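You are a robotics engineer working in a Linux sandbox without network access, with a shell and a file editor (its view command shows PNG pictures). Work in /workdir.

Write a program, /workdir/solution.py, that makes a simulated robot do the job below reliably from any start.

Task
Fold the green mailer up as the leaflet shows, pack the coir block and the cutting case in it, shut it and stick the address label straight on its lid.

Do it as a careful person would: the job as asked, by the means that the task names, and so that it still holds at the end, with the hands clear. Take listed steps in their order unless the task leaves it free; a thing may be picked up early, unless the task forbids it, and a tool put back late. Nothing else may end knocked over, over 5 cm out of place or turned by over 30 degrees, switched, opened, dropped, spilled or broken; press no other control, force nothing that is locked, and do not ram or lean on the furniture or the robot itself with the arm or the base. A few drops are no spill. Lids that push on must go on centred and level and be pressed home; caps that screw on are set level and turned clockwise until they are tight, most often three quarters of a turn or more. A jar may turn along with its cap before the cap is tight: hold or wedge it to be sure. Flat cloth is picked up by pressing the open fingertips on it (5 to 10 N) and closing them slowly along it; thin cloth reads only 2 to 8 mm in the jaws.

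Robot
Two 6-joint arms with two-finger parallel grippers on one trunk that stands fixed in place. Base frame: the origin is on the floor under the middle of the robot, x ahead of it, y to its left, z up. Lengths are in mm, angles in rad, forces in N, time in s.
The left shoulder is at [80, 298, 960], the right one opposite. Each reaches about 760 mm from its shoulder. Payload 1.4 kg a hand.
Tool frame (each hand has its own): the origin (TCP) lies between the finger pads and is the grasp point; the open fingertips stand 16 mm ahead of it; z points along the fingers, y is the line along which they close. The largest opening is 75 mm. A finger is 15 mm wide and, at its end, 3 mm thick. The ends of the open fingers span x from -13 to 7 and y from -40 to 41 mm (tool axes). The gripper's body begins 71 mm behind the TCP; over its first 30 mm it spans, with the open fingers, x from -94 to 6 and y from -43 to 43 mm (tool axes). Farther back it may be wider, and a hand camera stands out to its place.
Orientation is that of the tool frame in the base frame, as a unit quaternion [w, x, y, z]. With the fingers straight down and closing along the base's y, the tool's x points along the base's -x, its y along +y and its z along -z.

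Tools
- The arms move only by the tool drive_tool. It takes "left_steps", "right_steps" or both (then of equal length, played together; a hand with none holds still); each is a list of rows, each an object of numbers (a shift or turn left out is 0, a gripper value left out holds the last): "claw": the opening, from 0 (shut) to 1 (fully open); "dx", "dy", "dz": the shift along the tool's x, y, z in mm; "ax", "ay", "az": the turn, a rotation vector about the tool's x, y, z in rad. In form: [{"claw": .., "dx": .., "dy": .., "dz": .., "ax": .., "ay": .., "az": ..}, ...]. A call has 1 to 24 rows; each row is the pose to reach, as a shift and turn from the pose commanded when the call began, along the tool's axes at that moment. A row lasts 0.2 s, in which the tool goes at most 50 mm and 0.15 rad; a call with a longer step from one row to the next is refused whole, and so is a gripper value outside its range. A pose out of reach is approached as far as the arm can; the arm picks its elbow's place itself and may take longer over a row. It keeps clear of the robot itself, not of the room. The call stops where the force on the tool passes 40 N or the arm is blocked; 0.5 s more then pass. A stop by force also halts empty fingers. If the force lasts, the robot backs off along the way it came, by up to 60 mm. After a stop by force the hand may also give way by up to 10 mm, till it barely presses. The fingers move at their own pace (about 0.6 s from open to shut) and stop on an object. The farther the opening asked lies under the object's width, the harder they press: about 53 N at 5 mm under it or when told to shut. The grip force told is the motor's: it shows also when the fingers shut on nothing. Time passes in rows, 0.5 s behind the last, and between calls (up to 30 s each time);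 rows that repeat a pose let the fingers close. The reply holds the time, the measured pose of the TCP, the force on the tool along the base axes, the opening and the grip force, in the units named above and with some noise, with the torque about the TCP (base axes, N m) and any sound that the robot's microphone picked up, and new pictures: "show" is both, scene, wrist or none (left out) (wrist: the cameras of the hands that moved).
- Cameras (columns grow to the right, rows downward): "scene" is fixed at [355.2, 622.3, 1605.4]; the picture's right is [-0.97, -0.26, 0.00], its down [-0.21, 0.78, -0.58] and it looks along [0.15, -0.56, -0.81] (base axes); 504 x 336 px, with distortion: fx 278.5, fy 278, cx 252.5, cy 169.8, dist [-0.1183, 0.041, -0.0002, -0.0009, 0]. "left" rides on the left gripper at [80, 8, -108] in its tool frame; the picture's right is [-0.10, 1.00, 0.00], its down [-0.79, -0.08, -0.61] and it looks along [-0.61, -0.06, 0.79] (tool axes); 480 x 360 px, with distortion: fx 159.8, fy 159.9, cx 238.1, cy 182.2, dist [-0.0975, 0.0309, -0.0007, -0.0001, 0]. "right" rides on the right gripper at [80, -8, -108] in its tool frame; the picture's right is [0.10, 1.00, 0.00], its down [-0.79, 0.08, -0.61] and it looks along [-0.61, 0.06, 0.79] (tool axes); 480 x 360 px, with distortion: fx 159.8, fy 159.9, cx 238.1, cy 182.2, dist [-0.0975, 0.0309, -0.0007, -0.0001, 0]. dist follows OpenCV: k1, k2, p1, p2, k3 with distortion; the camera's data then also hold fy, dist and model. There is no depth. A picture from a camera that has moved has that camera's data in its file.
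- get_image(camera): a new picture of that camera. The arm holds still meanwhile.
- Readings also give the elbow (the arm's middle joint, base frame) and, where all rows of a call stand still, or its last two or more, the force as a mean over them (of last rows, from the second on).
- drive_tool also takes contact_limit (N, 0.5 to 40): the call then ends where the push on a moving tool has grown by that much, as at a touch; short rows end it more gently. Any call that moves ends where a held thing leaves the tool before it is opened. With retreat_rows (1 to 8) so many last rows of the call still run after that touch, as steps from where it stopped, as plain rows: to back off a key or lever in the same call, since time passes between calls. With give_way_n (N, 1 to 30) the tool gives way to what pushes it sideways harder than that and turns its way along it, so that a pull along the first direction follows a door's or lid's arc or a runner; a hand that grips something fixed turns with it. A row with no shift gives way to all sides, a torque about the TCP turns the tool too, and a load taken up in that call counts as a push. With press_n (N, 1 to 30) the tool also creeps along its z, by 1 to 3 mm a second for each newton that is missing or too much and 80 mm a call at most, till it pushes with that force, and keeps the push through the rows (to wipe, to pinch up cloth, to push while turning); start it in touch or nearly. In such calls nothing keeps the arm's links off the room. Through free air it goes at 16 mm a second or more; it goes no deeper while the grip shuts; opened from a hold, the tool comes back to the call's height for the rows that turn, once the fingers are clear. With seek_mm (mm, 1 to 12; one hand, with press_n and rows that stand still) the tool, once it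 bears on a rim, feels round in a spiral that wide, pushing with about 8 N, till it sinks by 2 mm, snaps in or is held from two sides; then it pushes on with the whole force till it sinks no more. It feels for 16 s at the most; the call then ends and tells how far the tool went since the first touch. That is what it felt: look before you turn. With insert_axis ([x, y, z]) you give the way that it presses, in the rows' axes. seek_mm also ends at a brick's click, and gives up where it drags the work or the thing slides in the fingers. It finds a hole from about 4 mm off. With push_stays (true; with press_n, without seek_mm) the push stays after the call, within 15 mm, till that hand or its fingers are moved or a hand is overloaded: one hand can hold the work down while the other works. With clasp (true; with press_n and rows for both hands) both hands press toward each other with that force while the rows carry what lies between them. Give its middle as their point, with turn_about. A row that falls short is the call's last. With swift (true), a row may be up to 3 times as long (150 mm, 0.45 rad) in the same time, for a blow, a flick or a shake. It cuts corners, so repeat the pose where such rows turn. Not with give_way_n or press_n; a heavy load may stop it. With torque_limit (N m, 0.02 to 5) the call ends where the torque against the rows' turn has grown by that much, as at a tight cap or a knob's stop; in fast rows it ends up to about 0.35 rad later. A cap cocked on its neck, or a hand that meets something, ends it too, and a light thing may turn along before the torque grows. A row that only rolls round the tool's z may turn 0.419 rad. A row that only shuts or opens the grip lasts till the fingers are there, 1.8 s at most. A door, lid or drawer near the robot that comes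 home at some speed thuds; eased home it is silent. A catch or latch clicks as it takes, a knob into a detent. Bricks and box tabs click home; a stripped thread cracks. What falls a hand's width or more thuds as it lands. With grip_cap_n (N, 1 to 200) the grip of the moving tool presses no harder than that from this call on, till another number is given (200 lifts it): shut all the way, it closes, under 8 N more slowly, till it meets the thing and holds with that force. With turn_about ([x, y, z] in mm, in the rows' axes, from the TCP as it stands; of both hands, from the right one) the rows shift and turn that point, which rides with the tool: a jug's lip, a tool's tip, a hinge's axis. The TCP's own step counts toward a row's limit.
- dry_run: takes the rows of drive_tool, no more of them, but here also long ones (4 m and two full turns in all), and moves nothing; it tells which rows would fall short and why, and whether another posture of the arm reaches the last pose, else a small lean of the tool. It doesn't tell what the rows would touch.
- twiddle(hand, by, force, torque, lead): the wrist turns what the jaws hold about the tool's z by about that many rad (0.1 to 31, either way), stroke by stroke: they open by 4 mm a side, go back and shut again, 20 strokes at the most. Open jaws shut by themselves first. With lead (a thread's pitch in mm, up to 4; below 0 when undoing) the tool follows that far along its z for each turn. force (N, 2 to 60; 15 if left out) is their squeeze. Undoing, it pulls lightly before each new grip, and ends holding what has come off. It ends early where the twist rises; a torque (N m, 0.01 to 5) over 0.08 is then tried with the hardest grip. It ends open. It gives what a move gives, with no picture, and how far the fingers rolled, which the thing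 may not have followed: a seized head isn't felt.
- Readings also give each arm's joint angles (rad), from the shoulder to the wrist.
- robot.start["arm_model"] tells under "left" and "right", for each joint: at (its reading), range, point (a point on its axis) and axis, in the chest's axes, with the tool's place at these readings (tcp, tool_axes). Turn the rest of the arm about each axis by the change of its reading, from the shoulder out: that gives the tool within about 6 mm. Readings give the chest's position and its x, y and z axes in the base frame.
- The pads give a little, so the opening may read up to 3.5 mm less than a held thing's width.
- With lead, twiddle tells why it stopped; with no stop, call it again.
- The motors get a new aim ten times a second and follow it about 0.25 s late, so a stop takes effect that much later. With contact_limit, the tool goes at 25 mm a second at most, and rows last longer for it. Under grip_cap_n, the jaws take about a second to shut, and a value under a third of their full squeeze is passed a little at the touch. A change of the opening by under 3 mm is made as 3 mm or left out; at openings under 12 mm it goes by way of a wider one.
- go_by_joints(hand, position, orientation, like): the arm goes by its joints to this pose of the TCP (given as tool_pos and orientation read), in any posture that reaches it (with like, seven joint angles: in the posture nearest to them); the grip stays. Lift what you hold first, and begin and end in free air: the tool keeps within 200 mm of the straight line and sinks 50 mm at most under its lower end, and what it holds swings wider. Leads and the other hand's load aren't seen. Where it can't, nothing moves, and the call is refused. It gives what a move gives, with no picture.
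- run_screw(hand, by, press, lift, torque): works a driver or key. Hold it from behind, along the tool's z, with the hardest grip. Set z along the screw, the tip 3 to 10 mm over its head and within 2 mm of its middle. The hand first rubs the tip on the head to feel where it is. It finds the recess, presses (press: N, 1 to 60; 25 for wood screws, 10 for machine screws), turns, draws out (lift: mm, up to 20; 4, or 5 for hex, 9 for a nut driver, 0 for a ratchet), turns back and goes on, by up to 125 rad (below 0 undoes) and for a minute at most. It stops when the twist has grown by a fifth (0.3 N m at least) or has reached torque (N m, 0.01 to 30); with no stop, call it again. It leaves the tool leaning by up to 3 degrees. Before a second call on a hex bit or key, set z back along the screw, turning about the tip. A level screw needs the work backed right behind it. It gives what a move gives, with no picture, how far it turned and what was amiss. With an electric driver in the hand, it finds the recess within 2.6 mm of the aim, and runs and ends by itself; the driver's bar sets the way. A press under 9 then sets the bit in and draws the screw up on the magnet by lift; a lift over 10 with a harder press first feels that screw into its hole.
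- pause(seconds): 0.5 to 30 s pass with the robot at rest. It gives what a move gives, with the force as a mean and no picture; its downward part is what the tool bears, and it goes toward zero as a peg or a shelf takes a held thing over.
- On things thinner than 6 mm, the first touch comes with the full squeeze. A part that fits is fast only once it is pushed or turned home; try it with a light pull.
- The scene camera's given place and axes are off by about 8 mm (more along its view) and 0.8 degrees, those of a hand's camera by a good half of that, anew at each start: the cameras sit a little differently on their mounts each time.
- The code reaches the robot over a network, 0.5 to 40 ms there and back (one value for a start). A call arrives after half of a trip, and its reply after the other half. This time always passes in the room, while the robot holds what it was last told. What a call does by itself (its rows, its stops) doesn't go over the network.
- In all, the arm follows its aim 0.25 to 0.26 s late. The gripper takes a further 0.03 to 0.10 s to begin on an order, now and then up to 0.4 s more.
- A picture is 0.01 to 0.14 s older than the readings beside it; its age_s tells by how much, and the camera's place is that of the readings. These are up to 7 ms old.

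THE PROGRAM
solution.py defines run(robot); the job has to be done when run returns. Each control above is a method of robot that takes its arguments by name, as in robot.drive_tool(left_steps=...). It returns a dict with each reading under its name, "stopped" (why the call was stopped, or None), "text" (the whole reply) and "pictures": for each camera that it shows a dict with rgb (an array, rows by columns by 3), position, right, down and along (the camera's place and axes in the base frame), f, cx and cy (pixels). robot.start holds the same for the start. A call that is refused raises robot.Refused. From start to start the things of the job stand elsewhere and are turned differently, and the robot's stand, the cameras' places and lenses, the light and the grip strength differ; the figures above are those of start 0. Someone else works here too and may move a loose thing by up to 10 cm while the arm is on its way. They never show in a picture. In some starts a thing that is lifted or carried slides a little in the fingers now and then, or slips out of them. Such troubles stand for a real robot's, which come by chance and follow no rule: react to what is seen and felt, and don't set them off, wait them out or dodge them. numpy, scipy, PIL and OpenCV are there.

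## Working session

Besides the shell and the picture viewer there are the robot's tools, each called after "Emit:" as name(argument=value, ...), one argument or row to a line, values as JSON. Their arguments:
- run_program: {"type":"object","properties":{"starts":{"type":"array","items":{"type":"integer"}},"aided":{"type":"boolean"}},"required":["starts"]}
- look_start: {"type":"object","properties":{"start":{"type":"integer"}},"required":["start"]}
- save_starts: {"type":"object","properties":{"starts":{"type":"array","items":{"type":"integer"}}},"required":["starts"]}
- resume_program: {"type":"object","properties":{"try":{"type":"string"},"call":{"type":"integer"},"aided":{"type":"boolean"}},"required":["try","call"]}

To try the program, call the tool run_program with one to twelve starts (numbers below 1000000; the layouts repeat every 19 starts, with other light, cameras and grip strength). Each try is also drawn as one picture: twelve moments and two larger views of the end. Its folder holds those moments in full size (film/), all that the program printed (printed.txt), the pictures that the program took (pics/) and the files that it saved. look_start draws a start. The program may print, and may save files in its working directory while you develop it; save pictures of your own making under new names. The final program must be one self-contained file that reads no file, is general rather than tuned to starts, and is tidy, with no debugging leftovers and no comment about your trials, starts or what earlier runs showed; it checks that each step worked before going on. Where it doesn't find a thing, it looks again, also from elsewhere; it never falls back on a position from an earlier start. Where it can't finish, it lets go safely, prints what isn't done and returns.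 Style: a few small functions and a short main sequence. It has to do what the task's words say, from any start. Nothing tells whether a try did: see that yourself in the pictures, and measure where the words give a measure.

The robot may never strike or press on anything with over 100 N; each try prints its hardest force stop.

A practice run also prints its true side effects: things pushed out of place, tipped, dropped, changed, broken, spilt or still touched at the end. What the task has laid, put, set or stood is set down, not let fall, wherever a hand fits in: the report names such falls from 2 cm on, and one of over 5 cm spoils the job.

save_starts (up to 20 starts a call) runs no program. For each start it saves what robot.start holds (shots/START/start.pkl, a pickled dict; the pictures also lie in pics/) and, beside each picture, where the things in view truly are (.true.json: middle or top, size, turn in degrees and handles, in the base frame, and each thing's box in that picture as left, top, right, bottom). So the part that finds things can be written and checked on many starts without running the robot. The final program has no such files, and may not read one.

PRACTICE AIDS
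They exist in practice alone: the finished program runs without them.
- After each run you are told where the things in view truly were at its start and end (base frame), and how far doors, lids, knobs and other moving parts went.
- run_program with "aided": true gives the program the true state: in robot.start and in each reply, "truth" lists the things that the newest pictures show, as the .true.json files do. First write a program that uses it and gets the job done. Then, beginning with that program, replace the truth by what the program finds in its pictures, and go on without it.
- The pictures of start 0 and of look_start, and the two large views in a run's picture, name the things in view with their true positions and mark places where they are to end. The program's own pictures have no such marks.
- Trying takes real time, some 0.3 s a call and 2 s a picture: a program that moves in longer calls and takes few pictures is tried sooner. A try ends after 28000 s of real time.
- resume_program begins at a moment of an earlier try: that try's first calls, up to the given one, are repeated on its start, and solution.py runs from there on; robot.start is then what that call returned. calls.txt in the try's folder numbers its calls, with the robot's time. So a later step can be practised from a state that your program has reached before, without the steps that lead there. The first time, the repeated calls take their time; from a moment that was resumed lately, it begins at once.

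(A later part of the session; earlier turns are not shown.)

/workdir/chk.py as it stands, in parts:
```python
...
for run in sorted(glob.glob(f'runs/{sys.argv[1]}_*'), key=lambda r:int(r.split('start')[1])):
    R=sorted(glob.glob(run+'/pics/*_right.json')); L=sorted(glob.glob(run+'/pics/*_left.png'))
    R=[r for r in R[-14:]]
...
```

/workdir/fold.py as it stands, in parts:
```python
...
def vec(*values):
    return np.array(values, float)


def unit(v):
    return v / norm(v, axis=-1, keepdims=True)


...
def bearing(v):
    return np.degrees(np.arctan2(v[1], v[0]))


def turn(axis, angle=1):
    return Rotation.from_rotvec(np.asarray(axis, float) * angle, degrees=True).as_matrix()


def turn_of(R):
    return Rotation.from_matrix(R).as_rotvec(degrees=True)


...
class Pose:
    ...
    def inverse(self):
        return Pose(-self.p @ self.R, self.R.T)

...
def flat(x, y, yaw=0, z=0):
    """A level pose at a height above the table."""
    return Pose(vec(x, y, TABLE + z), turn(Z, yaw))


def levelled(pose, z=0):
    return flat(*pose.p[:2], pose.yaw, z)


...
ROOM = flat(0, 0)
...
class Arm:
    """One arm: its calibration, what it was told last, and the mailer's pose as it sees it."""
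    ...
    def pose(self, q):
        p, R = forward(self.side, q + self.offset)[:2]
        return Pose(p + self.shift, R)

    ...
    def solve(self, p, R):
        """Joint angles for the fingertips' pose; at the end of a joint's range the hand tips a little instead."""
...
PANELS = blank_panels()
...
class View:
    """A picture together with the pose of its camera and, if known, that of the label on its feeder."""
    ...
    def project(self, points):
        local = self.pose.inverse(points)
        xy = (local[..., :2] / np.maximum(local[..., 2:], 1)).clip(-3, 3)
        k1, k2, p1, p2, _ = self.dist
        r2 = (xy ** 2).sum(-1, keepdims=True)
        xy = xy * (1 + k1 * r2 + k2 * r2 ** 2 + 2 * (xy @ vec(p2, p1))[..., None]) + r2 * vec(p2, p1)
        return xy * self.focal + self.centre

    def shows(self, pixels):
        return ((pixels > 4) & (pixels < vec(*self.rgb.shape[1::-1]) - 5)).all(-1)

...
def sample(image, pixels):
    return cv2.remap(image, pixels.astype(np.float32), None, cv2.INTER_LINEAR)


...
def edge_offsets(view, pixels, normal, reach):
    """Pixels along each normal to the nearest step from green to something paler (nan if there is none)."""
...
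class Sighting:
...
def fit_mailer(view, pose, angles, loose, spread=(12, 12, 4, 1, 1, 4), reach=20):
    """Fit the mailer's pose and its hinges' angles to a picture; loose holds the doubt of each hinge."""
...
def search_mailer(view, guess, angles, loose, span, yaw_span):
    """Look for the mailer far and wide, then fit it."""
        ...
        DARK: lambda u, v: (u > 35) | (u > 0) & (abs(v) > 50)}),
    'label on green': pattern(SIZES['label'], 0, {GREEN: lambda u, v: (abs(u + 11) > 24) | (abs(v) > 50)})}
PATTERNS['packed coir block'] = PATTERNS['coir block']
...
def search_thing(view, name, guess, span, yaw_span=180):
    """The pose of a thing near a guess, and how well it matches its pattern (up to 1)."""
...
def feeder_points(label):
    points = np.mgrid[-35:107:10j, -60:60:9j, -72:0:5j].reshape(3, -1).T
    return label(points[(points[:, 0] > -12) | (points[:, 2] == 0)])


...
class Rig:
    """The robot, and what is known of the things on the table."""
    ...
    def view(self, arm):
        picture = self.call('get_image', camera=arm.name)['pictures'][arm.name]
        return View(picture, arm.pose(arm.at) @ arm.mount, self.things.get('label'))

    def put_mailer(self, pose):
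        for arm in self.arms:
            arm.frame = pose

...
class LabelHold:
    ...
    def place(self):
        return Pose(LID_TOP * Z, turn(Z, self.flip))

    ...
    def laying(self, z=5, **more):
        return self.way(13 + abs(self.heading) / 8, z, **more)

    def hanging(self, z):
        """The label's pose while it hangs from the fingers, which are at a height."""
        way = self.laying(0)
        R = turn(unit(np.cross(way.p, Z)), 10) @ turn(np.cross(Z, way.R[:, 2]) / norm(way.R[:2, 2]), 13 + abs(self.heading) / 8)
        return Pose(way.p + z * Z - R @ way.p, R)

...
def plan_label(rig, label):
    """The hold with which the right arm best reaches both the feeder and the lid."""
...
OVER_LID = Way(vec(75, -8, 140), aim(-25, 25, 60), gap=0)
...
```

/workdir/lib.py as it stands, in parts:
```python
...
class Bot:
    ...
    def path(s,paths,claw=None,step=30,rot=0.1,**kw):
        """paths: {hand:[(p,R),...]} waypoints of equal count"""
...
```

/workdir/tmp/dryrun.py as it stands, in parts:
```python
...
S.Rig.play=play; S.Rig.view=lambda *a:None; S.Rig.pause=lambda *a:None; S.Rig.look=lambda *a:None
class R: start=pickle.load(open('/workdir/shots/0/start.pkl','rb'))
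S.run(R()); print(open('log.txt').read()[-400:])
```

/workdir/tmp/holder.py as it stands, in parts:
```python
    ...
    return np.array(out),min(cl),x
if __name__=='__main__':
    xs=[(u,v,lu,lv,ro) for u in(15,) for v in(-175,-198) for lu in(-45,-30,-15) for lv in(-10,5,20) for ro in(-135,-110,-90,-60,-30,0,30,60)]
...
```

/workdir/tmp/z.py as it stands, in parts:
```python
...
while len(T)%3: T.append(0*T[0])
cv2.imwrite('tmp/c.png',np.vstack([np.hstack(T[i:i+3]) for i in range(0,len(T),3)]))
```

```bash
cd /workdir && cat sim.py simhooks.py build b devlib.py; cat runs/112_start78/pics/403_left.json
```

```text
#!/usr/bin/env python3
"""offline rehearsal: sim.py layouts [from-step] [-v]; perfect perception, random joint offsets; reports tight margins"""
import sys,pickle,json,os; sys.path.insert(0,'/workdir')
import fold
from fold import *
from scipy.spatial import ConvexHull
np.set_printoptions(precision=1,suppress=True,linewidth=200)
EDGE=[338,285,240,295,325,295,325,384,290,270,240,290,334,345,275,225,315,280,245]
def box(x,y,h): return np.array([(a,b,-c) for a in x for b in y for c in h],float)
NAMES='tip+ fin+ tip- fin- plate motor cam stalk wrist fore'.split()
def hand(a,q,w):
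    out=[]
    for g in (1,-1):
        f=lambda h,x,t: box((x,5),(g*w/2,g*(w/2+t)),(h,))
        out+=[np.vstack([f(0,-6,2.5),f(22,-24,5.5)]),np.vstack([f(22,-24,5.5),f(45,-48,15),f(65,-72,23),f(77,-95,23)])]
    out+=[box((-98,6),(-43,43),(77,100)),box((-72,-16),(-28,28),(100,225)),box((65,100),(-18,18),(112,152)),box((-16,70),(-5,5),(130,140))]
    p,R,P,A=forward(a.side,q+a.offset); Hs=[p+H@R.T for H in out]
    def ring(c,n):
        e=unit(np.cross(n,(.3,.5,.8))); f=np.cross(n,e); return np.array([c+32*(e*cos(t)+f*sin(t)) for t in range(0,360,45)])
    cube=lambda c,r: c+r*np.array([(x,y,z) for x in(-1,1) for y in(-1,1) for z in(-1,1)])
    Hs+=[np.vstack([ring(P[4]+A[4]*25,A[4]),ring(P[4]-A[4]*98,A[4])]),np.vstack([cube(P[3],28),cube(P[2],28)])]
    return [H+a.shift for H in Hs]
def dense(H):
    i,j=np.triu_indices(len(H),1); return np.vstack([H[i]+(H[j]-H[i])*t for t in (0,.33,.67,1)])
def dist(P,E): return (P@E[:,:3].T+E[:,3]).max(1).min()
def caller():
    f=sys._getframe(2); n=[]
    while f and len(n)<2:
        if f.f_code.co_name not in('play','move','go','travel_to_joints','<listcomp>'): n.append(f'{f.f_code.co_name}:{f.f_lineno}')
        f=f.f_back
    return '<'.join(n)
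V='-v' in sys.argv; args=[a for a in sys.argv[1:] if a!='-v']; ON=[False]; WORST={}
def play(rig,plans,**k):
    N=len(next(iter(plans.values()))); who=caller(); rep={}
    def note(k,v,tag=''): rep[k]=min(rep.get(k,(1e9,'')),(v,tag))
    if ON[0]:
      fix=rig.fixtures(); card=card_points(rig.left.frame,rig.angles); pan=panel_at(FACES)[card[:,2]>742]; card=card[card[:,2]>742]
      for i in list(range(0,N,3))+[N-1]:
        st={a:(plans[a][i][0],plans[a][i][3]) if a in plans else (a.wanted,a.gap) for a in rig.arms}; H={a:hand(a,*st[a]) for a in st}
        for a in plans:
            E=[ConvexHull(h).equations for h in H[a]]; O=np.vstack([dense(h) for h in H[rig.other(a)]]); n=a.name[0]
            note('gap',min(dist(O,e) for e in E)); note(n+'slack',slack(st[a][0]),f'j{np.minimum(st[a][0]-LOWEST,HIGHEST-st[a][0]).argmin()}'); note(n+'trunk',trunk_room(a.side,st[a][0]))
            note(n+'low',min(h[:,2].min() for h in H[a][4:])-735)
            for nm,e in zip(NAMES,E):
                note(n+'fix',dist(fix,e),nm)
                if len(card) and (not a.holds or nm[:3] not in('tip','fin')) and nm[:3]!='tip': d=(card@e[:,:3].T+e[:,3]).max(1); note(n+'card',d.min()-1.5,nm+'/'+list(PANELS)[pan[d.argmin()]])
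      lim=dict(gap=25,slack=3,trunk=15,low=15,fix=12,card=6 if V else -99)
      bad={k:v for k,v in rep.items() if v[0]<lim[k if k=='gap' else k[1:]]}
      if V: print('  ',who,N,*[f'{k}={v[0]:.0f}{v[1]}' for k,v in bad.items()])
      for k,v in bad.items(): WORST.setdefault((who,k),[]).append(f'{LAY}:{v[0]:.0f}{v[1]}')
    for a,p in plans.items():
        for row in p: a.command(*row)
        a.q=a.sent=a.wanted; a.drift=np.zeros(6); a.width=max(a.gap,8 if 'wing' in who or 'lock' in who else 2)
Rig.play=play; Rig.pause=lambda *a:None; Rig.look=lambda *a,**k:None; Rig.view=lambda *a:None; fold.check_held=lambda *a:None
TH={}
fold.search_thing=lambda v,name,*a:(TH[name],1)
_sd=fold.set_down
def sd(rig,name,pose,grip): _sd(rig,name,pose,grip); TH[name]=pose
fold.set_down=sd
_bs=fold.best_spot; SP=[]
def bs(*a,**k): r=_bs(*a,**k); SP.append(f'{r.p[0]:.0f},{r.p[1]:.0f},{r.yaw:.0f}'); return r
fold.best_spot=bs
if os.path.exists('/workdir/simhooks.py'): exec(open('/workdir/simhooks.py').read())
class Fake: pass
for LAY in (range(19) if args[0]=='all' else map(int,args[0].split(','))):
    r=Fake(); r.start=pickle.load(open(f'/workdir/shots/{LAY}/start.pkl','rb')); rig=Rig(r); T={}
    for c in('left','right','scene'):
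        j=json.load(open(f'/workdir/shots/{LAY}/pics/000_{c}.true.json')); T.update({t['name']:t for t in (j['things'] if isinstance(j,dict) else j)})
    lid=[8,-17,54,4,-71,6,15,10,9,59,-32,-4,-170,151,-55,4,-31,15,-2][LAY]; rig.put_mailer(flat(*T['green mailer']['centre'][:2],lid)); rig.edge=EDGE[LAY]; rig.end=525 if LAY==17 else 600
    for k in CONTENTS: TH[k]=flat(*T[k]['centre'][:2],T[k]['yaw'])
    t=T['address label']; TH['label']=flat(*t['centre'][:2],t['yaw']+90,75); rng=np.random.default_rng(LAY+int(os.environ.get('SEED',0))*100); SP.clear()
    for a in rig.arms:
        a.offset=rng.normal(size=6)*vec(.01,.01,.01,.055,.03,.045)*float(os.environ.get('OFF',1)); m=vec(450,150*a.side,800); a.shift=m-forward(a.side,backward(a.side,m,aim())+a.offset)[0]
    ON[0]=False; [rest(rig,a) for a in rig.arms]
    try:
        for s in list(STEPS)[1:int(os.environ.get("UPTO",99))]:
            ON[0]|=len(args)<2 or s.__name__==args[1]; s(rig)
    except Trouble as e:
        import traceback; print(LAY,'TROUBLE',e,[f'{f.name}:{f.lineno}' for f in traceback.extract_tb(e.__traceback__)[1:4]])
    if V or os.environ.get('SP'): print(LAY,EDGE[LAY],*SP)
if not V:
    for k,v in WORST.items(): print(*k,*v[:9])
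Rig.heard=property(lambda s:'click',lambda s,v:None)
def _pinch(rig,arm,part,t=2): rig.go(arm,Way(gap=0),Way()); arm.holds=part
fold.pinch=_pinch
def sd(rig,name,grip,pose): _sd(rig,name,grip,pose); TH[name]=pose
fold.set_down=sd
fold.search_thing=lambda v,name,g,*a:(TH.get(name,g),1)
_pl=fold.plan_label
fold.label_offset=lambda *a: Pose(NIL,np.eye(3))
def pl(rig,label):
    r=_pl(rig,label); SP.append(str(list(r.__dict__.values()))); right=rig.right; grip,lifts=r.peeling(); box=cKDTree(card_points(right.frame,rig.angles))
    if os.environ.get('LAB'): print(LAY,label.p[:2].round(),round(label.yaw),'box',right.frame.p[:2].round(),round(right.frame.yaw),SP[-1],np.array([ease(rig,right,w,label) for w in (grip,behind(grip,35),lifts[2],lifts[-1])]+[ease(rig,right,w,right.frame@r.place) for w in (r.laying(),behind(r.laying(30),45))]+[clearance(right.spheres(right.joints(label(grip.p),label.R@grip.R),20),box).min()]).round())
    return r
fold.plan_label=pl
_li=fold.look_inside
def li(rig,name,place): _li(rig,name,place); return None
fold.look_inside=li
fold.check_seat=lambda *a:None
CNT=[0]
def st(v,name,g,*a):
    if name=='packed cutting case':
        CNT[0]+=1; k=(CNT[0]-1)//2%3
        return Pose(g(vec((24,-20,0)[k],0,0)),g.R),1
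    return TH.get(name,g),1
fold.search_thing=st
_sl=fold.shut_lid
def sl(rig):
    try: _sl(rig)
    except Trouble as e:
        if 'stay shut' not in str(e): raise
        rig.bend({'lid': 91, 'flap': 88}, 1)
fold.STEPS={(sl if k is _sl else k):v for k,v in fold.STEPS.items()}; STEPS=fold.STEPS
#!/bin/bash
# ./build 'dict(...)' -> dev solution.py ; ./build final
cd /workdir; cat $(LC_ALL=C ls src/[0-9]*.py) > fold.py; python3 -m py_compile fold.py || exit 1
if [ "$1" = final ]; then cp fold.py solution.py; else (cat fold.py; echo; echo "CFG = ${1:-dict()}"; cat devlib.py) > solution.py; fi
#!/bin/bash
# ./b [extra cfg] : dev build with the usual quiet list
/workdir/build "dict(quiet=('travel','survey','rest','stroke','park','settle','pick','bring','set_down'), $1)"


# ======== development harness (not part of the final program)
import pickle, sys, time, traceback
np.set_printoptions(precision=1, suppress=True, linewidth=220)
PEND = ['']; RES = ['']; LOG = None; NCALL = [0]; TRUTH = {}; DATA = dict(moves=[], shots=[]); T0 = time.time()
def say(*a): print(*a, file=LOG, flush=True)
def where():
    f = sys._getframe(2); names = []
    while f:
        if f.f_code.co_name not in ('play', 'move', 'go', 'travel_to_joints', '<listcomp>', '_play', 'call', '_call', 'view', 'attempt', '<lambda>'): names.append(f'{f.f_code.co_name}')
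        if len(names) == 2: break
        f = f.f_back
    return '<'.join(names)
SHORT = lambda k: k.replace('green mailer ', '').replace('right ', 'R').replace('left ', 'L').replace(' wall', '').replace('wall ', '').replace('front ear', 'fear').replace('back ear', 'bear').replace('tuck ', '').replace('lid wing', 'wing')
def truth_pose(T):
    loc = {'Louter': (0, 95.7, 1, 0), 'Router': (0, -95.7, -1, 0), 'front': (-51.5, 0, 1, -90), 'back': (51.5, 0, -1, -90)}
    ks = [k for k in loc if k in T]
    if not ks: return None
    yaw = np.degrees(np.angle(sum(np.exp(1j * np.radians(bearing(np.array(T[k]['axis']) * loc[k][2]) + loc[k][3])) for k in ks)))
    c = [np.array(T[k]['pivot']) - turn(Z, yaw) @ vec(*loc[k][:2], 0) for k in ks] + ([np.array(T['green mailer']['centre'])] if 'green mailer' in T else [])
    return flat(*np.mean(c, 0)[:2], yaw)
def truth_text():
    p = truth_pose(TRUTH)
    inside = ''.join(f' {k[:4]}{p.inverse(TRUTH[k]["centre"]).round().astype(int)}' for k in CONTENTS if p and k in TRUTH and norm(p.p - TRUTH[k]['centre']) < 90)
    return inside + ' ' + ' '.join(f'{k}:{t["now"]:.0f}' for k, t in TRUTH.items() if abs(t.get('now', 0)) > 2.5 and not (abs(t['now'] - 89) < 4 and k[1:] in ('outer', 'inner', 'top', 'fear', 'bear'))) + (f' @{p.p[:2].round().astype(int)} {p.yaw:.1f}' if p else '') + (f' tilt {TRUTH["green mailer"]["tilt"]}' if TRUTH.get('green mailer', {}).get('tilt') else '')
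_call0, _play0 = Rig.call, Rig.play
def _call(rig, control, **kw):
    if control == 'drive_tool' and any(k in where() for k in CFG.get('show', ())) and not where().startswith('travel'): kw['show'] = 'wrist'
    NCALL[0] += 1; r = _call0(rig, control, **kw)
    if r.get('pictures'): TRUTH.clear(); TRUTH.update({SHORT(t['name']): t for t in r.get('truth', [])})
    extra = [l[:170] for l in r['text'].split('\n') if not l.startswith(('left_', 'right_', 'chest', 'time_s', 'pictures', 'truth')) and 'joints allow' not in l and 'stops so far' not in l and l.strip() not in ('', 'taken')]
    if extra: say(NCALL[0], '!!', *extra, *([f"{k} {r[k]}" for k in ('left_tool_pos', 'left_contact_force', 'left_joint angles', 'right_tool_pos', 'right_contact_force', 'right_joint angles')] if r.get('stopped') else []))
    PEND[0] = ('| ' + truth_text()) if 'show' in kw and TRUTH else ''
    for cam, pic in (r.get('pictures') or {}).items(): cv2.imwrite(f'c{NCALL[0]:03d}_{cam}.jpg', pic['rgb'][..., ::-1], [1, 97])
    if control == 'get_image' and kw['camera'] != 'scene':
        a = rig.left if kw['camera'] == 'left' else rig.right; DATA['shots'].append((NCALL[0], a.name, a.q, a.drift, truth_pose(TRUTH), dict(TRUTH), a.pose(a.at) @ a.mount, a.frame, dict(rig.angles), where(), {k: v for k, v in r['pictures'][a.name].items() if k in ('f', 'fy', 'cx', 'cy', 'dist')}))
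    return r
def _play(rig, plans, **kw):
    _play0(rig, plans, **kw)
    for a in plans:
        DATA['moves'].append((NCALL[0], a.name, a.wanted, a.sent, a.q, a.drift, norm(a.push), where()))
        g, m = a.frame.inverse @ a.pose(a.wanted), a.frame.inverse @ a.pose(a.q)
        if not CFG.get('quiet') or not any(k in where() for k in CFG['quiet']):
            say(NCALL[0], where().split('<')[0], a.name[0], g.p.round().astype(int), 'd', (m.p - g.p).round().astype(int), *(['w', a.width] if abs(a.width - a.gap) > 1.2 else []), PEND[0] if a is list(plans)[-1] else '')
Rig.call, Rig.play = _call, _play
def run(robot):
    global LOG
    if CFG.get('resume'): robot.start['pictures'] = {k: dict(position=NIL, right=X, down=Y, along=Z) for k in ('left', 'right')}
    LOG = open('log.txt', 'w'); rig = Rig(robot); names = [s.__name__ for s in STEPS]; first = 0
    if CFG.get('resume'):
        f = CFG['resume']
        if not isinstance(f, str): f = min(f, key=lambda f: sum(norm(d['q'] - a.q) for a, d in zip(rig.arms, pickle.load(open(f'/workdir/runs/{f}.pkl', 'rb'))[0]['arms'])))
        RES[0] = f; rig.end = 660; say('resume', f); state, NCALL[0] = pickle.load(open(f'/workdir/runs/{f}.pkl', 'rb')); first = CFG.get('first') or f.split('/')[1].split('-')[0]; first = names.index(first.get(f, f.split('/')[1]) if isinstance(first, dict) else first)
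        for a, d in zip(rig.arms, state.pop('arms')): a.__dict__.update(unpack(d))
        a0, d0 = rig.angles, rig.doubts; rig.__dict__.update(unpack(state)); rig.angles, rig.doubts = {**a0, **rig.angles}, {**d0, **rig.doubts}
    try:
        for step in list(STEPS)[first:]:
            state = pack_({k: v for k, v in rig.__dict__.items() if k not in ('robot', 'arms', 'left', 'right', 'heard')}); state['arms'] = [pack_(a.__dict__) for a in rig.arms]
            pickle.dump((state, NCALL[0]), open(step.__name__ + '.pkl', 'wb')); say('=====', step.__name__, 'call', NCALL[0], f'{time.time() - T0:.0f}s')
            if step.__name__ == CFG.get('stop'): break
            if not attempt(rig, step): say('GAVE UP'); print('GAVE UP', step.__name__); break
    except Exception as e:
        say('FAILED', repr(e)[:300], *[f'{f.name}:{f.lineno}' for f in traceback.extract_tb(e.__traceback__)[1:]]); print('FAILED', step.__name__, repr(e)[:200])
    say('end', NCALL[0], f'{time.time() - T0:.0f}s')
    pickle.dump(pack_(DATA), open('data.pkl', 'wb'))
def pack_(x):
    if isinstance(x, LabelHold): return ('Hold', x.__dict__)
    if isinstance(x, Pose): return ('Pose', x.p, x.R)
    if isinstance(x, dict): return {k: pack_(v) for k, v in x.items()}
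    if type(x) in (list, tuple): return type(x)(pack_(v) for v in x)
    return x
def unpack(x):
    if type(x) is tuple and len(x) == 2 and isinstance(x[0], str) and x[0] == 'Hold': return LabelHold(**x[1])
    if type(x) is tuple and len(x) == 3 and isinstance(x[0], str) and x[0] == 'Pose': return Pose(x[1], x[2])
    if isinstance(x, dict): return {k: unpack(v) for k, v in x.items()}
    if type(x) in (list, tuple): return type(x)(unpack(v) for v in x)
    return x
_solve0 = solve_calibration
def solve_calibration(rig, shots):
    DATA['cal'] = ([[(q, v.pose) for q, v in t] for t in shots], [a.mount for a in rig.arms]); r = _solve0(rig, shots)
    say('cal', [len(s) for s in shots], round(r, 2), rig.left.frame.p, round(rig.left.frame.yaw, 1), truth_text(), *[(a.offset * 1000).round().astype(int) for a in rig.arms], *[a.shift for a in rig.arms]); return r

_look0 = Rig.look
def _look(rig, arm, *a, **k):
    FITS.clear(); view = _look0(rig, arm, *a, **k); SEEN[0] = max(FITS, key=Sighting.worth); len(a) and say('   options', *[f'{x.match:.2f}/{x.count}' for x in FITS[:len(a) + 1]]); f = arm.frame; t = truth_pose(TRUTH)
    say(NCALL[0], 'LOOK', where().split('<')[0], arm.name[0], f'{SEEN[0].match:.2f}/{SEEN[0].count}', (f.p - vec(0, 0, TABLE)).round().astype(int), f'{f.yaw:.1f}', 'tilt', turn_of(levelled(f).R.T @ f.R)[:2], *([] if t is None else ['err', (f.p - t.p)[:2], round(wrap(f.yaw - t.yaw), 1)]),
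        *[f'{SHORT(k)}:{v:.0f}/{TRUTH.get(SHORT(k), {}).get("now", np.nan):.0f}'.replace('nan', '?') for k, v in rig.angles.items() if abs(v) > 3 or abs(TRUTH.get(SHORT(k), {}).get('now', 0)) > 3])
    return view
Rig.look = _look
_offset0 = label_offset
def label_offset(view, expected):
    r = _offset0(view, expected); t = TRUTH.get('address label'); seen = expected @ r
    if t: say('   label seen', seen.p.round(), round(seen.yaw, 1), 'true', t['centre'], t['yaw'], t.get('tilt'), 'box', truth_text())
    return r
SEEN = [None]; FITS = []; _fit0, _search0, _thing0, _spot0 = fit_mailer, search_mailer, search_thing, best_spot
def fit_mailer(*a, **k): SEEN[0] = _fit0(*a, **k); FITS.append(SEEN[0]); return SEEN[0]
def search_mailer(*a, **k):
    old = SEEN[0]; r = _search0(*a, **k); SEEN[0] = r
    if 'look' in where(): say('   searched', round(old.match, 2), old.count, '->', round(r.match, 2), r.count)
    return r
def search_thing(view, name, *a, **k):
    p, s = _thing0(view, name, *a, **k); t = TRUTH.get(name.replace('label', 'address label').replace('packed ', ''))
    say(NCALL[0], 'THING', name, p.p[:2].round(), round(p.yaw), round(s, 2), *(['err', p.p[:2] - t['centre'][:2], round(wrap(p.yaw - t['yaw'], 90), 1)] if t else [])); return p, s
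def best_spot(rig, near, *a, **k):
    r = _spot0(rig, near, *a, **k); say('   spot', where(), r.p[:2].round(), round(r.yaw), 'edge', round(rig.edge)); return r
_plan0 = plan_label
def plan_label(*a): r = _plan0(*a); say('  ', r); return r
_withdraw0 = withdraw
def withdraw(rig):
    e = sys.exc_info()[1]; say('TROUBLE', str(e)[:120], *[f'{f.name}:{f.lineno}' for f in traceback.extract_tb(e.__traceback__)[1:] if f.name[0] != '_']); _withdraw0(rig)
_mt0 = measure_table
def measure_table(rig, views): _mt0(rig, views); say('table', round(rig.edge), round(rig.end))
exec(CFG.get('hack', ''))
{"position": [454.9, -67.5, 979.3], "right": [-0.6701, 0.4863, -0.5608], "down": [0.2502, 0.8593, 0.4462], "along": [0.6988, 0.1587, -0.6975], "f": 159.8, "cx": 238.1, "cy": 182.2, "fy": 159.9, "dist": [-0.0975, 0.0309, -0.0007, -0.0001, 0], "model": "radial", "age_s": 0.045}
```

```bash
cd /workdir && cat > tmp/lab.py <<'E'
import sys, glob, json; sys.path.insert(0,'/workdir')
from fold import *
np.set_printoptions(precision=1,suppress=True,linewidth=200)
import pickle
st=pickle.load(open('/workdir/shots/0/start.pkl','rb')); MOUNT=Arm('left',st).mount
SHUT={k:90 for k in PANELS}; SHUT.update(floor=0,lid=91,flap=88,back=91,front=89.3)
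def load(f):
    j=json.load(open(f[:-3]+'json')); j['rgb']=cv2.imread(f)[...,::-1].copy()
    v=View(j, ROOM@Pose(OVER_LID.p,OVER_LID.R)@MOUNT)
    s=max((fit_mailer(v,g,SHUT,{}) for g in (ROOM,levelled(search_mailer(v,ROOM,SHUT,{},48,20).pose))),key=Sighting.worth)
    v.pose=s.pose.inverse@v.pose
    return v,s
WH=np.array([(-35,v,1,0) for v in np.arange(-46,47,4)]+[(13,v,-1,0) for v in np.arange(-46,47,4)]+[(u,s*50,0,-s) for s in(1,-1) for u in np.arange(-32,11,3)],float)
def sheet(x,uv):
    u,v=uv[...,0],uv[...,1]; kv,ku=x[6]/57.3/100,x[7]/57.3/70
    P=np.stack([u-ku**2*u**3/6,v-kv**2*v**3/6,-kv*v*v/2-ku*u*u/2],-1)
    return x[:3]+P@(turn(np.r_[x[3:5],0])@turn(Z,x[5])).T
def fit(view,x0,doubt):
    x=x0.copy()
    for reach in np.geomspace(8,2,10):
        px=view.project(sheet(x,WH[:,:2])); t=view.project(sheet(x,WH[:,:2]+WH[:,[3,2]]))-px; n=unit(t[:,::-1]*vec(1,-1)); n*=np.sign(((view.project(sheet(x,WH[:,:2]+WH[:,2:]))-px)*n).sum(1))[:,None]
        off=edge_offsets(view,px,n,round(reach)); bright=sample(view.rgb,(px+n*(np.nan_to_num(off)+2.5)[:,None])[None])[0].min(1)>100
        ok=np.isfinite(off)&view.shows(px)&bright
        J=np.stack([((view.project(sheet(x+d*.1,WH[:,:2]))-px)*n).sum(1)*10 for d in np.eye(8)],1)[ok]; o=off[ok]; m=np.zeros(8)
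        for _ in range(4):
            w=2/((reach/4)**2+(o-J@m)**2)
            m=np.linalg.solve(J.T*w@J+np.diag(doubt**-2.),J.T*w@o-(x-x0)/doubt**2)
        x=x+m
    r=o-J@m
    return x,int((abs(r)<0.7).sum()),np.sqrt(np.mean(r[abs(r)<1.5]**2))
def best(view,z):
    c=[]
    for flip in (0,180):
        for zz in z:
            w=View.__new__(View); w.__dict__.update(view.__dict__); w.pose=ROOM@Pose(zz*Z,turn(Z,flip)).inverse@view.pose
            p,s=search_thing(w,'label on green',ROOM,32,20); p=Pose(zz*Z,turn(Z,flip))@ROOM.inverse@p
            c.append((s,p))
    res=[]
    for s,p in sorted(c,key=lambda c:-c[0])[:4]:
        flat_=len(z)==1 and z[0]==61
        res.append(fit(view,np.r_[p.p,0,0,p.yaw,0,0],vec(15,15,.3,.1,.1,10,.1,.1) if flat_ else vec(15,15,15,20,20,10,20,5)))
    return max(res,key=lambda r:r[1])
if __name__=='__main__':
  tiles=[]
  for run in sys.argv[1:]:
    run=glob.glob('runs/*_start'+run)[-1] if '_' not in run else 'runs/'+run
    L=sorted(glob.glob(run+'/pics/*_left.png')); last=L[-1]; n=lambda f:int(f.split('/')[-1][:3])
    seq=[L[-2]]
    for f in L[-3::-1]:
        if n(seq[0])-n(f)<=2: seq.insert(0,f)
        else: break
    print(run); row=[]
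    for i,f in enumerate(seq[:3]+[last]):
        v,s=load(f); x,c,r=best(v,(90,105,120) if i<2 else (62,68) if i==2 else (61,))
        C=sheet(x,np.array([(-35,-50),(-35,50),(35,-50),(35,50)],float))
        print('  ',n(f),f'{s.match:.2f}/{s.count}',x,c,round(r,2),'corner z',(C[:,2]-61).round())
        im=cv2.resize(cv2.imread(f),None,fx=2,fy=2,interpolation=cv2.INTER_CUBIC)
        for p in v.project(sheet(x,WH[:,:2])): cv2.circle(im,tuple(np.int32((p*2+.5)*8)),6,(0,0,255),-1,shift=3)
        row.append(im[0:440,460:880])
    tiles.append(np.hstack(row))
  cv2.imwrite('tmp/c.png',np.vstack(tiles[:3]))
E
python3 tmp/lab.py 112_start78 112_start81 112_start75 112_start97 112_start76 112_start77 112_start79 112_start80 112_start95 112_start96 112_start98 112_start99
```

```text
runs/112_start78
   401 0.55/67 [-2.2 -9.5 91.1 -8.6 15.4  7.7 16.5 -0.8] 37 0.15 corner z [42. 31. 22. 11.]
   403 0.62/81 [ -3.4 -11.4 107.7 -32.5  -1.7   1.7  19.7   0.6] 72 0.17 corner z [69. 16. 70. 17.]
   405 0.75/91 [ -9.   -4.   63.9 -10.2  -2.4   3.7 -11.6  -2.8] 64 0.36 corner z [14. -4. 16. -2.]
   428 0.74/101 [ -29.8   -7.6   60.5   -0.    -0.  -175.9    0.    -0. ] 69 0.45 corner z [-1. -0. -1. -0.]
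runs/112_start81
   412 0.67/72 [   2.   -23.2   88.9    0.6   -8.1 -177.3   27.3   -0.3] 54 0.26 corner z [27. 27. 17. 17.]
   414 0.64/69 [ 18.2  -4.1 113.7 -34.5  -8.9  -1.   14.2   0.1] 52 0.15 corner z [73. 17. 84. 28.]
   416 0.81/84 [ -7.7   1.   66.  -10.   -2.7 175.5   4.   -1.6] 69 0.28 corner z [-2. 15. -6. 11.]
   437 0.84/95 [14.4 -2.7 61.  -0.  -0.1 -4.1  0.   0. ] 65 0.51 corner z [ 0. -0.  0.  0.]
runs/112_start75
   419 0.68/73 [  4.3   3.8 111.1  12.8  19.7   5.8  23.    0.4] 58 0.34 corner z [44. 69. 22. 47.]
   421 0.79/89 [ -2.9   1.4 110.9  13.6  20.    2.   22.9   1.6] 66 0.35 corner z [45. 69. 22. 46.]
   423 0.84/93 [-2.9  3.1 64.8  0.5  1.   2.2  4.6 -4.5] 73 0.25 corner z [4. 5. 2. 3.]
   447 0.86/94 [ -24.7    2.1   61.    -0.    -0.  -178.     0.    -0. ] 68 0.49 corner z [-0.  0. -0. -0.]
runs/112_start97
   428 0.55/68 [ -7.6  -7.5 110.2 -33.2  -0.5   0.1  20.4   0.3] 55 0.19 corner z [72. 18. 73. 19.]
   430 0.61/72 [ -4.3  -7.  109.4 -33.6  -3.6   3.4  21.   -1.1] 70 0.19 corner z [71. 16. 73. 18.]
   432 0.69/82 [ -8.6  -2.5  60.1 -11.2  -1.8   3.4 -20.7  -4. ] 61 0.44 corner z [13. -6. 15. -5.]
   455 0.79/99 [ -31.6   -5.9   60.7   -0.    -0.  -177.3    0.    -0. ] 67 0.46 corner z [-0. -0. -0. -0.]
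runs/112_start76
   435 0.70/72 [ -14.4    5.8  116.6    9.9   23.2 -162.8   21.8   -0.2] 57 0.39 corner z [54. 26. 76. 49.]
   437 0.84/83 [-21.5   3.9 115.9  16.6  19.3 182.   22.8   1.7] 69 0.34 corner z [54. 25. 76. 47.]
   439 0.84/82 [ 0.2 -0.  65.1  1.3 -0.4  0.5  4.9 -2.7] 72 0.21 corner z [2. 4. 3. 5.]
   461 0.91/91 [ 0.3 -0.4 60.9 -0.  -0.   0.5  0.  -0. ] 72 0.46 corner z [-0. -0. -0. -0.]
runs/112_start77
   445 0.81/85 [ -3.7 -11.7  89.8  -1.7   1.9  -2.2   2.5   0.6] 34 0.11 corner z [31. 28. 29. 25.]
   467 0.85/94 [ 1.7 -2.3 63.6 -1.1 -3.2 -1.9 14.9 -1.2] 78 0.19 corner z [-2. -3.  2.  1.]
runs/112_start79
   430 0.75/93 [  0.7   5.5 109.5  11.2  21.2   7.7  21.6   1.7] 67 0.39 corner z [44. 67. 21. 44.]
   432 0.76/94 [-23.7   1.1 116.7  14.4  19.5 181.1  21.9   1.8] 67 0.37 corner z [52. 27. 75. 50.]
   434 0.78/91 [-0.3  3.1 64.6  0.   0.8  1.1  0.7 -2.8] 72 0.2 corner z [4. 4. 3. 3.]
   456 0.76/97 [-0.2  2.7 60.9 -0.  -0.   1.3  0.   0. ] 72 0.44 corner z [-0. -0. -0. -0.]
runs/112_start80
   434 0.68/67 [ -2.8  11.6 111.3  11.   22.7   5.4  19.4  -0.3] 51 0.32 corner z [48. 70. 23. 45.]
   436 0.85/80 [  0.9   3.1 112.3  14.9  20.3   1.2  22.7   0.9] 66 0.33 corner z [46. 71. 22. 48.]
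   438 0.86/78 [ 0.3 -0.7 64.8  1.5  1.4  2.3  6.6 -2.4] 71 0.2 corner z [2. 5. 1. 3.]
   460 0.96/90 [ 0.1 -1.1 60.7 -0.  -0.   2.4  0.  -0. ] 69 0.44 corner z [-0. -0. -0. -0.]
runs/112_start95
   430 0.72/89 [-0.  -1.1 66.2 -0.6  2.2 -4.6 10.7 -3.1] 72 0.2 corner z [5. 4. 3. 1.]
   432 0.72/88 [ -7.7 -12.3  88.4  -2.5  -0.9  -0.7  -0.9   1.2] 34 0.17 corner z [29. 25. 30. 26.]
   454 0.68/88 [ 0.2 -2.  62.9  0.3 -2.9  0.7 14.8 -1.3] 78 0.17 corner z [-3. -3.  0.  1.]
runs/112_start96
   425 0.74/77 [  3.7  -8.1 115.8  -4.7  22.9 -13.   22.4   1.5] 68 0.3 corner z [71. 55. 46. 29.]
   427 0.70/88 [ -2.6  -2.3 114.6 -10.4  22.5  -1.   23.    1.8] 65 0.35 corner z [71. 53. 45. 26.]
   429 0.75/89 [ 2.3 -3.4 68.2 -0.9  2.7 -3.5  7.9 -3. ] 68 0.24 corner z [9. 7. 5. 3.]
   453 0.72/92 [ 0.3  0.1 60.8 -0.1 -0.  -0.3  0.  -0. ] 69 0.44 corner z [-0. -0. -0. -0.]
runs/112_start98
   425 0.57/73 [ -9.1  -5.2 101.8 -22.3  22.2  -1.5  18.8   3. ] 47 0.3 corner z [68. 30. 43.  5.]
   427 0.95/93 [ -1.5  -0.9 107.5 -23.5  21.   -0.6  22.1   4.5] 71 0.32 corner z [73. 34. 49. 10.]
   429 0.91/91 [-1.7 -2.3 64.2 -5.7 -1.9 -0.6  0.6 -3.2] 70 0.32 corner z [ 7. -3. 10. -0.]
   451 0.91/93 [-1.6 -3.  60.8 -0.  -0.  -0.7  0.  -0. ] 69 0.46 corner z [-0. -0. -0. -0.]
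runs/112_start99
   517 0.79/89 [ -2.5   3.6 110.6  11.7  22.3   7.1  22.2   1.8] 67 0.39 corner z [45. 69. 21. 45.]
   519 0.81/92 [ -3.1   3.  109.8  14.4  20.6   1.4  22.7   1.4] 68 0.29 corner z [44. 69. 20. 45.]
   521 0.85/88 [ 0.1  1.4 64.   0.7  0.5  1.1  0.2 -1.7] 71 0.2 corner z [3. 4. 2. 4.]
   543 0.84/97 [-0.   0.6 60.8 -0.  -0.   1.4  0.   0. ] 69 0.43 corner z [-0. -0. -0. -0.]
```

View /workdir/tmp/c.png

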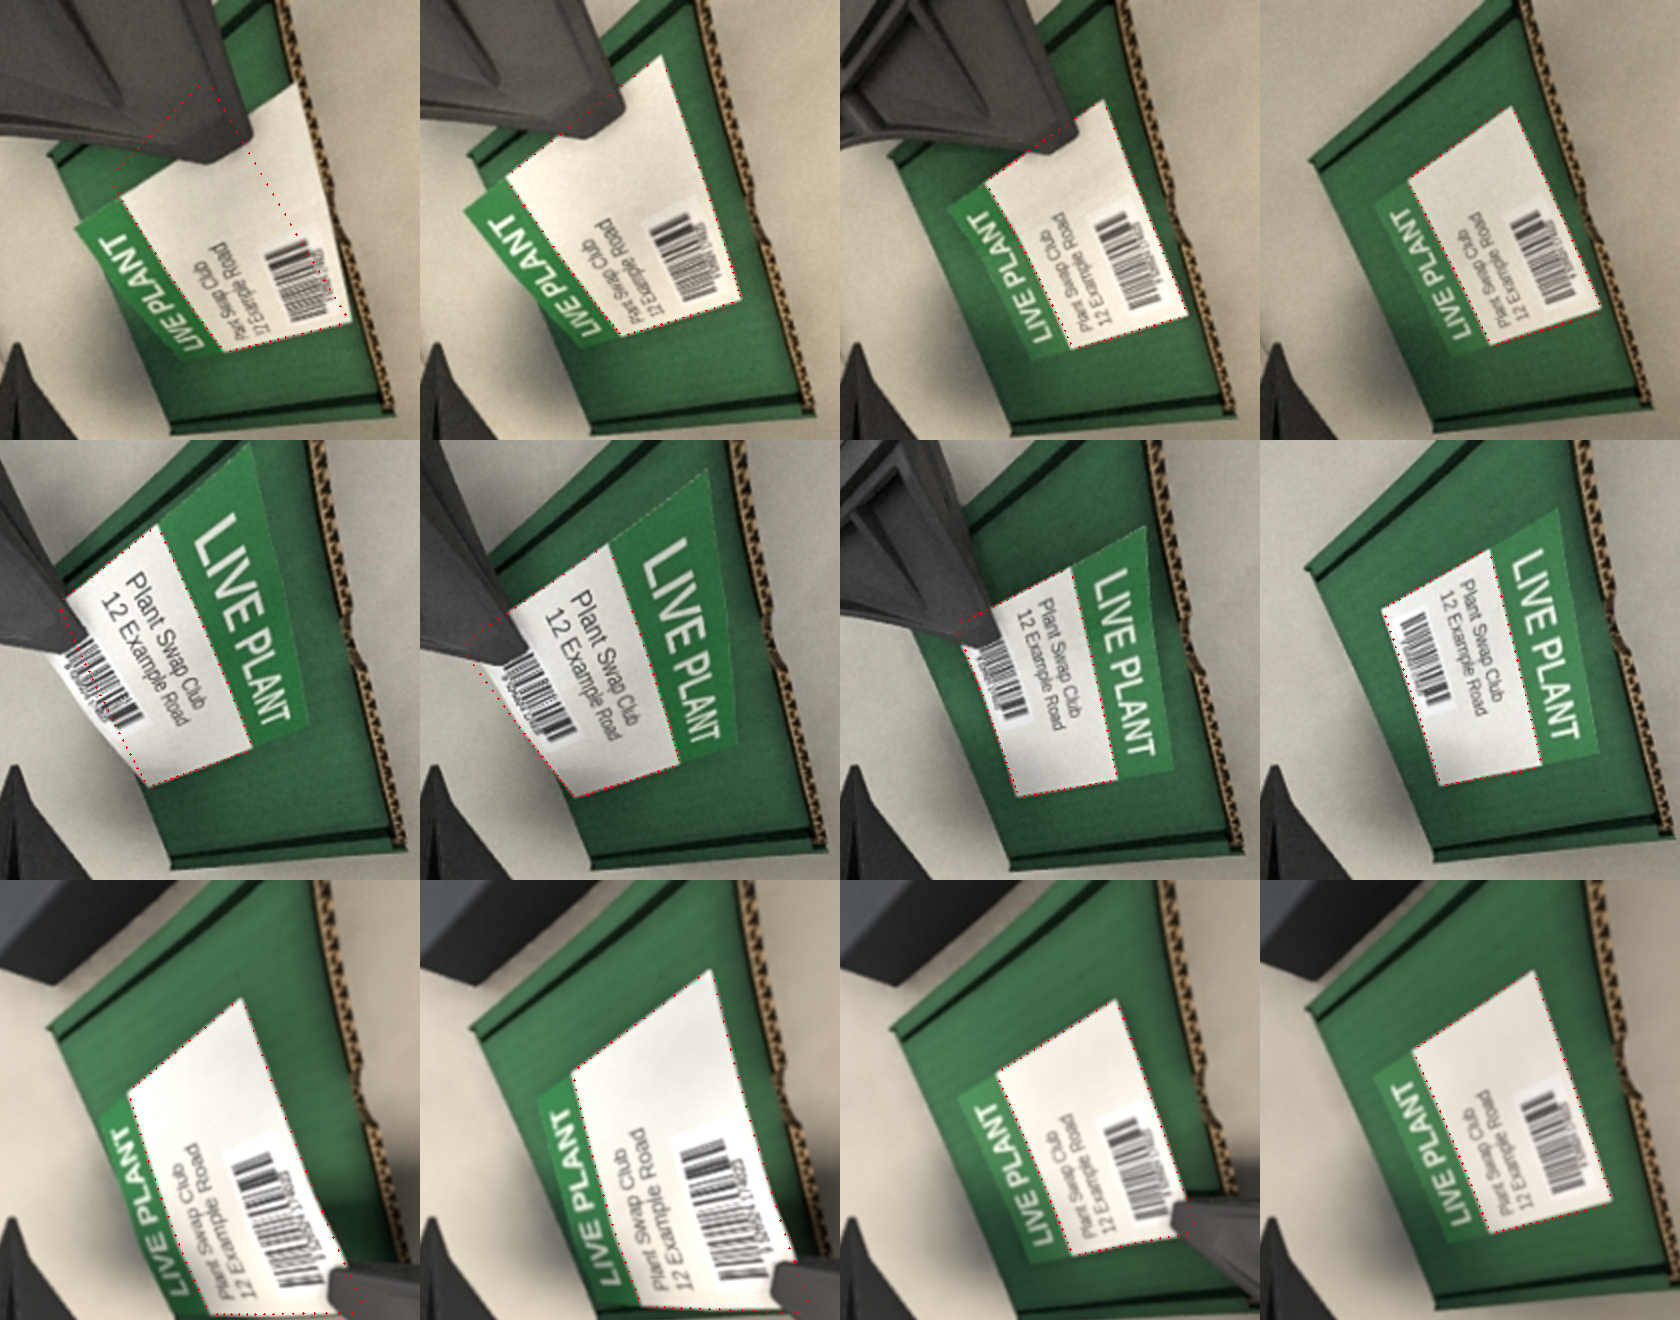

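```bash
cd /workdir && cat > tmp/lab2.py <<'E'
from lab import *
import fold
class Fake: pass
def rig_for(box,label):
    r=Fake(); r.start=st; rig=Rig(r); rig.put_mailer(box); rig.angles=dict(SHUT); rig.things['label']=label; rig.feeder=feeder_points(label); return rig
CASES={'112_start78':((490,-42,-4),(283,-281,-100),(401,403,405)),'112_start97':((484,-42,-3),(283,-281,-100),(428,430,432)),'112_start81':((487,-63,-3),(350,-298,-76),(412,414,416)),
 '112_start75':((493,-62,-2),(438,-247,-93),(419,421,423)),'112_start98':((506,-49,0),(489,-334,-73),(425,427,429)),'112_start96':((490,-13,2),(519,-181,-115),(425,427,429)),'112_start80':((496,-32,2),(378,-250,-98),(434,436,438))}
if __name__=='__main__':
  for run,(b,l,ns) in CASES.items():
    hold=plan_label(rig_for(flat(*b),flat(l[0],l[1],l[2]+90,75)),flat(l[0],l[1],l[2]+90,75)); print(run,hold)
    for i,n in enumerate(ns):
        v,s=load(f'runs/{run}/pics/{n}_left.png'); exp=hold.place@(hold.hanging(64) if i<2 else Pose(2*Z,np.eye(3)))
        w=View.__new__(View); w.__dict__.update(v.__dict__); w.pose=ROOM@exp.inverse@v.pose
        p,sc=search_thing(w,'label on green',ROOM,24,35); off=ROOM.inverse@p; r=exp@off
        q=Rotation.from_matrix(r.R).as_quat(); yaw=2*bearing(q[[3,2]]); t=turn_of(r.R@turn(Z,-yaw))
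        x,c,rms=fit(v,np.r_[r.p,t[:2],yaw,22*(i<2),0],vec(15,15,8,10,10,10,3 if i<2 else 20,.1))
        g=hold.laying(0).p[:2]; P=sheet(x,np.array([g,-g]))
        print('  ',n,'box',s.pose.p-ROOM.p,round(s.pose.yaw,1),'| old',off.p[:2],round(off.yaw,1),round(sc,2),'model',t[:2],'| fit',x[:7],c,'grip',P[0]-hold.place(np.r_[g,0]),'far',P[1]-hold.place(np.r_[-g,0]))
E
PYTHONPATH=tmp python3 tmp/lab2.py; ls -d runs/10[3-8]_*
```

```text
runs/103_start25
runs/104_start21
runs/104_start25
runs/104_start28
runs/104_start32
runs/104_start35
runs/104_start37
runs/104_start40
runs/104_start41
runs/104_start43
runs/104_start45
runs/105_start32
runs/105_start38
runs/105_start40
runs/105_start42
runs/105_start46
runs/105_start48
runs/105_start49
runs/105_start50
runs/105_start53
runs/105_start55
runs/105_start60
runs/105_start62
runs/106_start0
runs/106_start1
runs/106_start20
runs/106_start26
runs/106_start27
runs/106_start34
runs/106_start36
runs/106_start46
runs/106_start48
runs/106_start50
runs/106_start55
runs/106_start60
runs/107_start39
runs/107_start44
runs/107_start46
runs/107_start47
runs/107_start50
runs/107_start51
runs/107_start52
runs/107_start54
runs/107_start55
runs/107_start56
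runs/107_start57
runs/107_start59
runs/108_start57Traceback (most recent call last):
  File "/workdir/tmp/lab2.py", line 1, in <module>
    from lab import *
  File "/workdir/tmp/lab.py", line 2, in <module>
    from fold import *
  File "/workdir/fold.py", line 11, in <module>
    import cv2
ModuleNotFoundError: No module named 'cv2'
```

```bash
cd /workdir && python3 tmp/lab2.py
```

```text
112_start78 LabelHold(corner=-1, heading=75, roll=-90, pitch=45, flip=0)
   401 box [6.8 5.4 1.6] 0.4 | old [-6.  7.] -1.8 0.6 model [-30.1  11. ] | fit [-10.2   2.7 106.1 -33.7   0.1   0.4  20.2] 50 grip [-9.9  7.7 64.6] far [-10.5  -5.4  21. ]
   403 box [7.3 5.9 0.8] -0.0 | old [-1.  -8.6] -2.6 0.65 model [-30.1  11. ] | fit [ -3.4 -11.4 107.7 -32.3  -1.9   1.8  20.2] 72 grip [-2.4 -7.5 64.9] far [ -4.2 -18.1  23.8]
   405 box [7.2 6.8 0.4] -0.1 | old [-9.  -5.6] 4.4 0.82 model [0. 0.] | fit [ -9.   -3.8  64.2 -10.2  -1.9   3.6  -8.9] 64 grip [-6.6 -4.5 10.8] far [-11.4  -2.7  -2. ]
112_start97 LabelHold(corner=-1, heading=75, roll=-90, pitch=45, flip=0)
   428 box [ 0.8  0.5 -3.8] 0.8 | old [-5. -5.] -3.4 0.59 model [-30.1  11. ] | fit [ -7.6  -7.5 110.3 -33.1  -0.5   0.2  21.4] 55 grip [-7.6 -2.7 68. ] far [ -7.6 -15.4  25.7]
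   430 box [ 0.9  0.6 -3.9] 1.0 | old [-1.4 -4. ] -1.0 0.65 model [-30.1  11. ] | fit [ -4.3  -7.  109.5 -33.6  -3.4   3.4  21.2] 70 grip [-2.4 -3.4 67.3] far [ -5.8 -13.7  25. ]
   432 box [ 0.2  0.2 -2.5] 0.3 | old [-9.4 -5. ] 4.0 0.75 model [0. 0.] | fit [ -8.6  -2.4  60.3 -11.3  -1.    3.3 -19.9] 61 grip [-6.4 -2.4  9.5] far [-10.9  -1.4  -5.6]
112_start81 LabelHold(corner=1, heading=-90, roll=-90, pitch=15, flip=180)
   412 box [ 2.8 -0.6  5.8] -1.1 | old [-1.  8.] 1.6 0.68 model [-32.7  -5. ] | fit [ -1.  -11.9 112.3 -33.6  -9.9 181.6  22. ] 50 grip [-1.8 -5.  74.1] far [  0.6 -22.   23.6]
   414 box [ 2.5 -0.3  5.6] -1.0 | old [ 0.6 -0.6] 3.4 0.69 model [-32.7  -5. ] | fit [ -3.4  -4.2 109.6 -33.1  -9.1 179.   21.4] 52 grip [-5.7  1.4 71.3] far [ -0.3 -12.9  21.3]
   416 box [3.2 0.7 5.4] -1.2 | old [5. 2.] -0.6 0.87 model [0. 0.] | fit [ -7.7   1.   66.   -9.8  -3.1 175.5   5.3] 69 grip [-11.1  -0.2  12.4] far [-4.3  2.1 -3.8]
112_start75 LabelHold(corner=1, heading=-15, roll=90, pitch=22, flip=0)
   419 box [ 2.6  7.  10.5] -0.9 | old [5.4 2.4] 4.6 0.63 model [12.3 19.6] | fit [  4.3   3.8 111.1  12.9  19.6   5.8  23.2] 58 grip [ 2.2 -0.5 65. ] far [ 4.1  9.6 28.6]
   421 box [1.3 7.6 9.3] -0.8 | old [-2.4  0.4] 1.4 0.67 model [12.3 19.6] | fit [ -2.9   1.4 110.9  13.6  19.8   1.9  22.6] 66 grip [-2.3 -1.  64.9] far [-5.9  5.5 28.5]
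   423 box [1.2 8.  9.3] -0.8 | old [-3.6  3.6] 2.4 0.93 model [0. 0.] | fit [-2.9  3.  65.1  0.4  1.2  2.3  5.3] 73 grip [-4.6  2.   4.2] far [-1.3  4.1  2.5]
112_start98 LabelHold(corner=-1, heading=45, roll=-90, pitch=22, flip=0)
   425 box [-5.6  3.8  2.4] -0.6 | old [-10.   -6.4] -0.2 0.62 model [-21.6  18.5] | fit [ -9.6  -4.8 104.1 -23.4  21.1  -1.6  21.1] 47 grip [-7.1  0.1 65. ] far [-14.2 -11.9  16. ]
   427 box [-5.5  3.9  2.2] -0.7 | old [1.  1.4] 0.4 0.75 model [-21.6  18.5] | fit [ -1.6  -0.9 107.4 -23.3  20.3  -0.4  22.7] 70 grip [ 1.4  3.2 67.7] far [-6.8 -7.5 19.5]
   429 box [-5.5  4.3  2.2] -0.2 | old [-3.4 -4. ] -0.2 0.93 model [0. 0.] | fit [-1.7 -2.2 64.4 -5.8 -1.3 -0.6  1.4] 69 grip [-2.1 -1.8  6.7] far [-1.3 -2.7 -0.2]
112_start96 LabelHold(corner=1, heading=-15, roll=90, pitch=38, flip=0)
   425 box [4.7 3.1 0.4] -0.4 | old [  5.6 -15.4] -6.0 0.7 model [12.3 19.6] | fit [  3.6  -8.1 115.6  -4.6  22.6 -12.9  22.1] 66 grip [12.7 -3.9 53.7] far [ -8.  -12.8  49.3]
   427 box [4.5 3.4 0.2] -0.4 | old [ -1.4 -11.4] 2.4 0.69 model [12.3 19.6] | fit [ -2.6  -2.3 114.4 -10.3  22.2  -0.9  22.7] 65 grip [-2.9 -2.5 52.1] far [-5.  -3.3 48.4]
   429 box [4.4 3.7 0. ] -0.3 | old [ 2. -3.] -3.0 0.93 model [0. 0.] | fit [ 2.3 -3.4 68.3 -1.1  2.9 -3.6  7.7] 68 grip [ 4.9 -1.9  6.4] far [-0.4 -4.8  5.8]
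112_start80 LabelHold(corner=1, heading=-15, roll=90, pitch=30, flip=0)
   434 box [-11.2  -3.    5.5] -1.1 | old [-3. 10.] 5.1 0.63 model [12.3 19.6] | fit [ -2.7  11.3 111.2  11.3  22.5   5.4  20.8] 54 grip [-4.1  7.3 65.8] far [-3.8 16.5 28.9]
   436 box [-11.2  -2.8   5.9] -1.1 | old [2.  2.6] 0.0 0.67 model [12.3 19.6] | fit [  0.9   3.1 112.3  15.   20.3   1.2  22.7] 66 grip [ 2.3  0.7 67.4] far [-2.9  7.3 28.8]
   438 box [-11.2  -2.7   6.2] -1.0 | old [-1.  0.] 2.6 0.93 model [0. 0.] | fit [ 0.3 -0.7 64.9  1.5  1.7  2.3  7.2] 70 grip [-1.4 -1.8  4.7] far [1.8 0.4 1. ]
```

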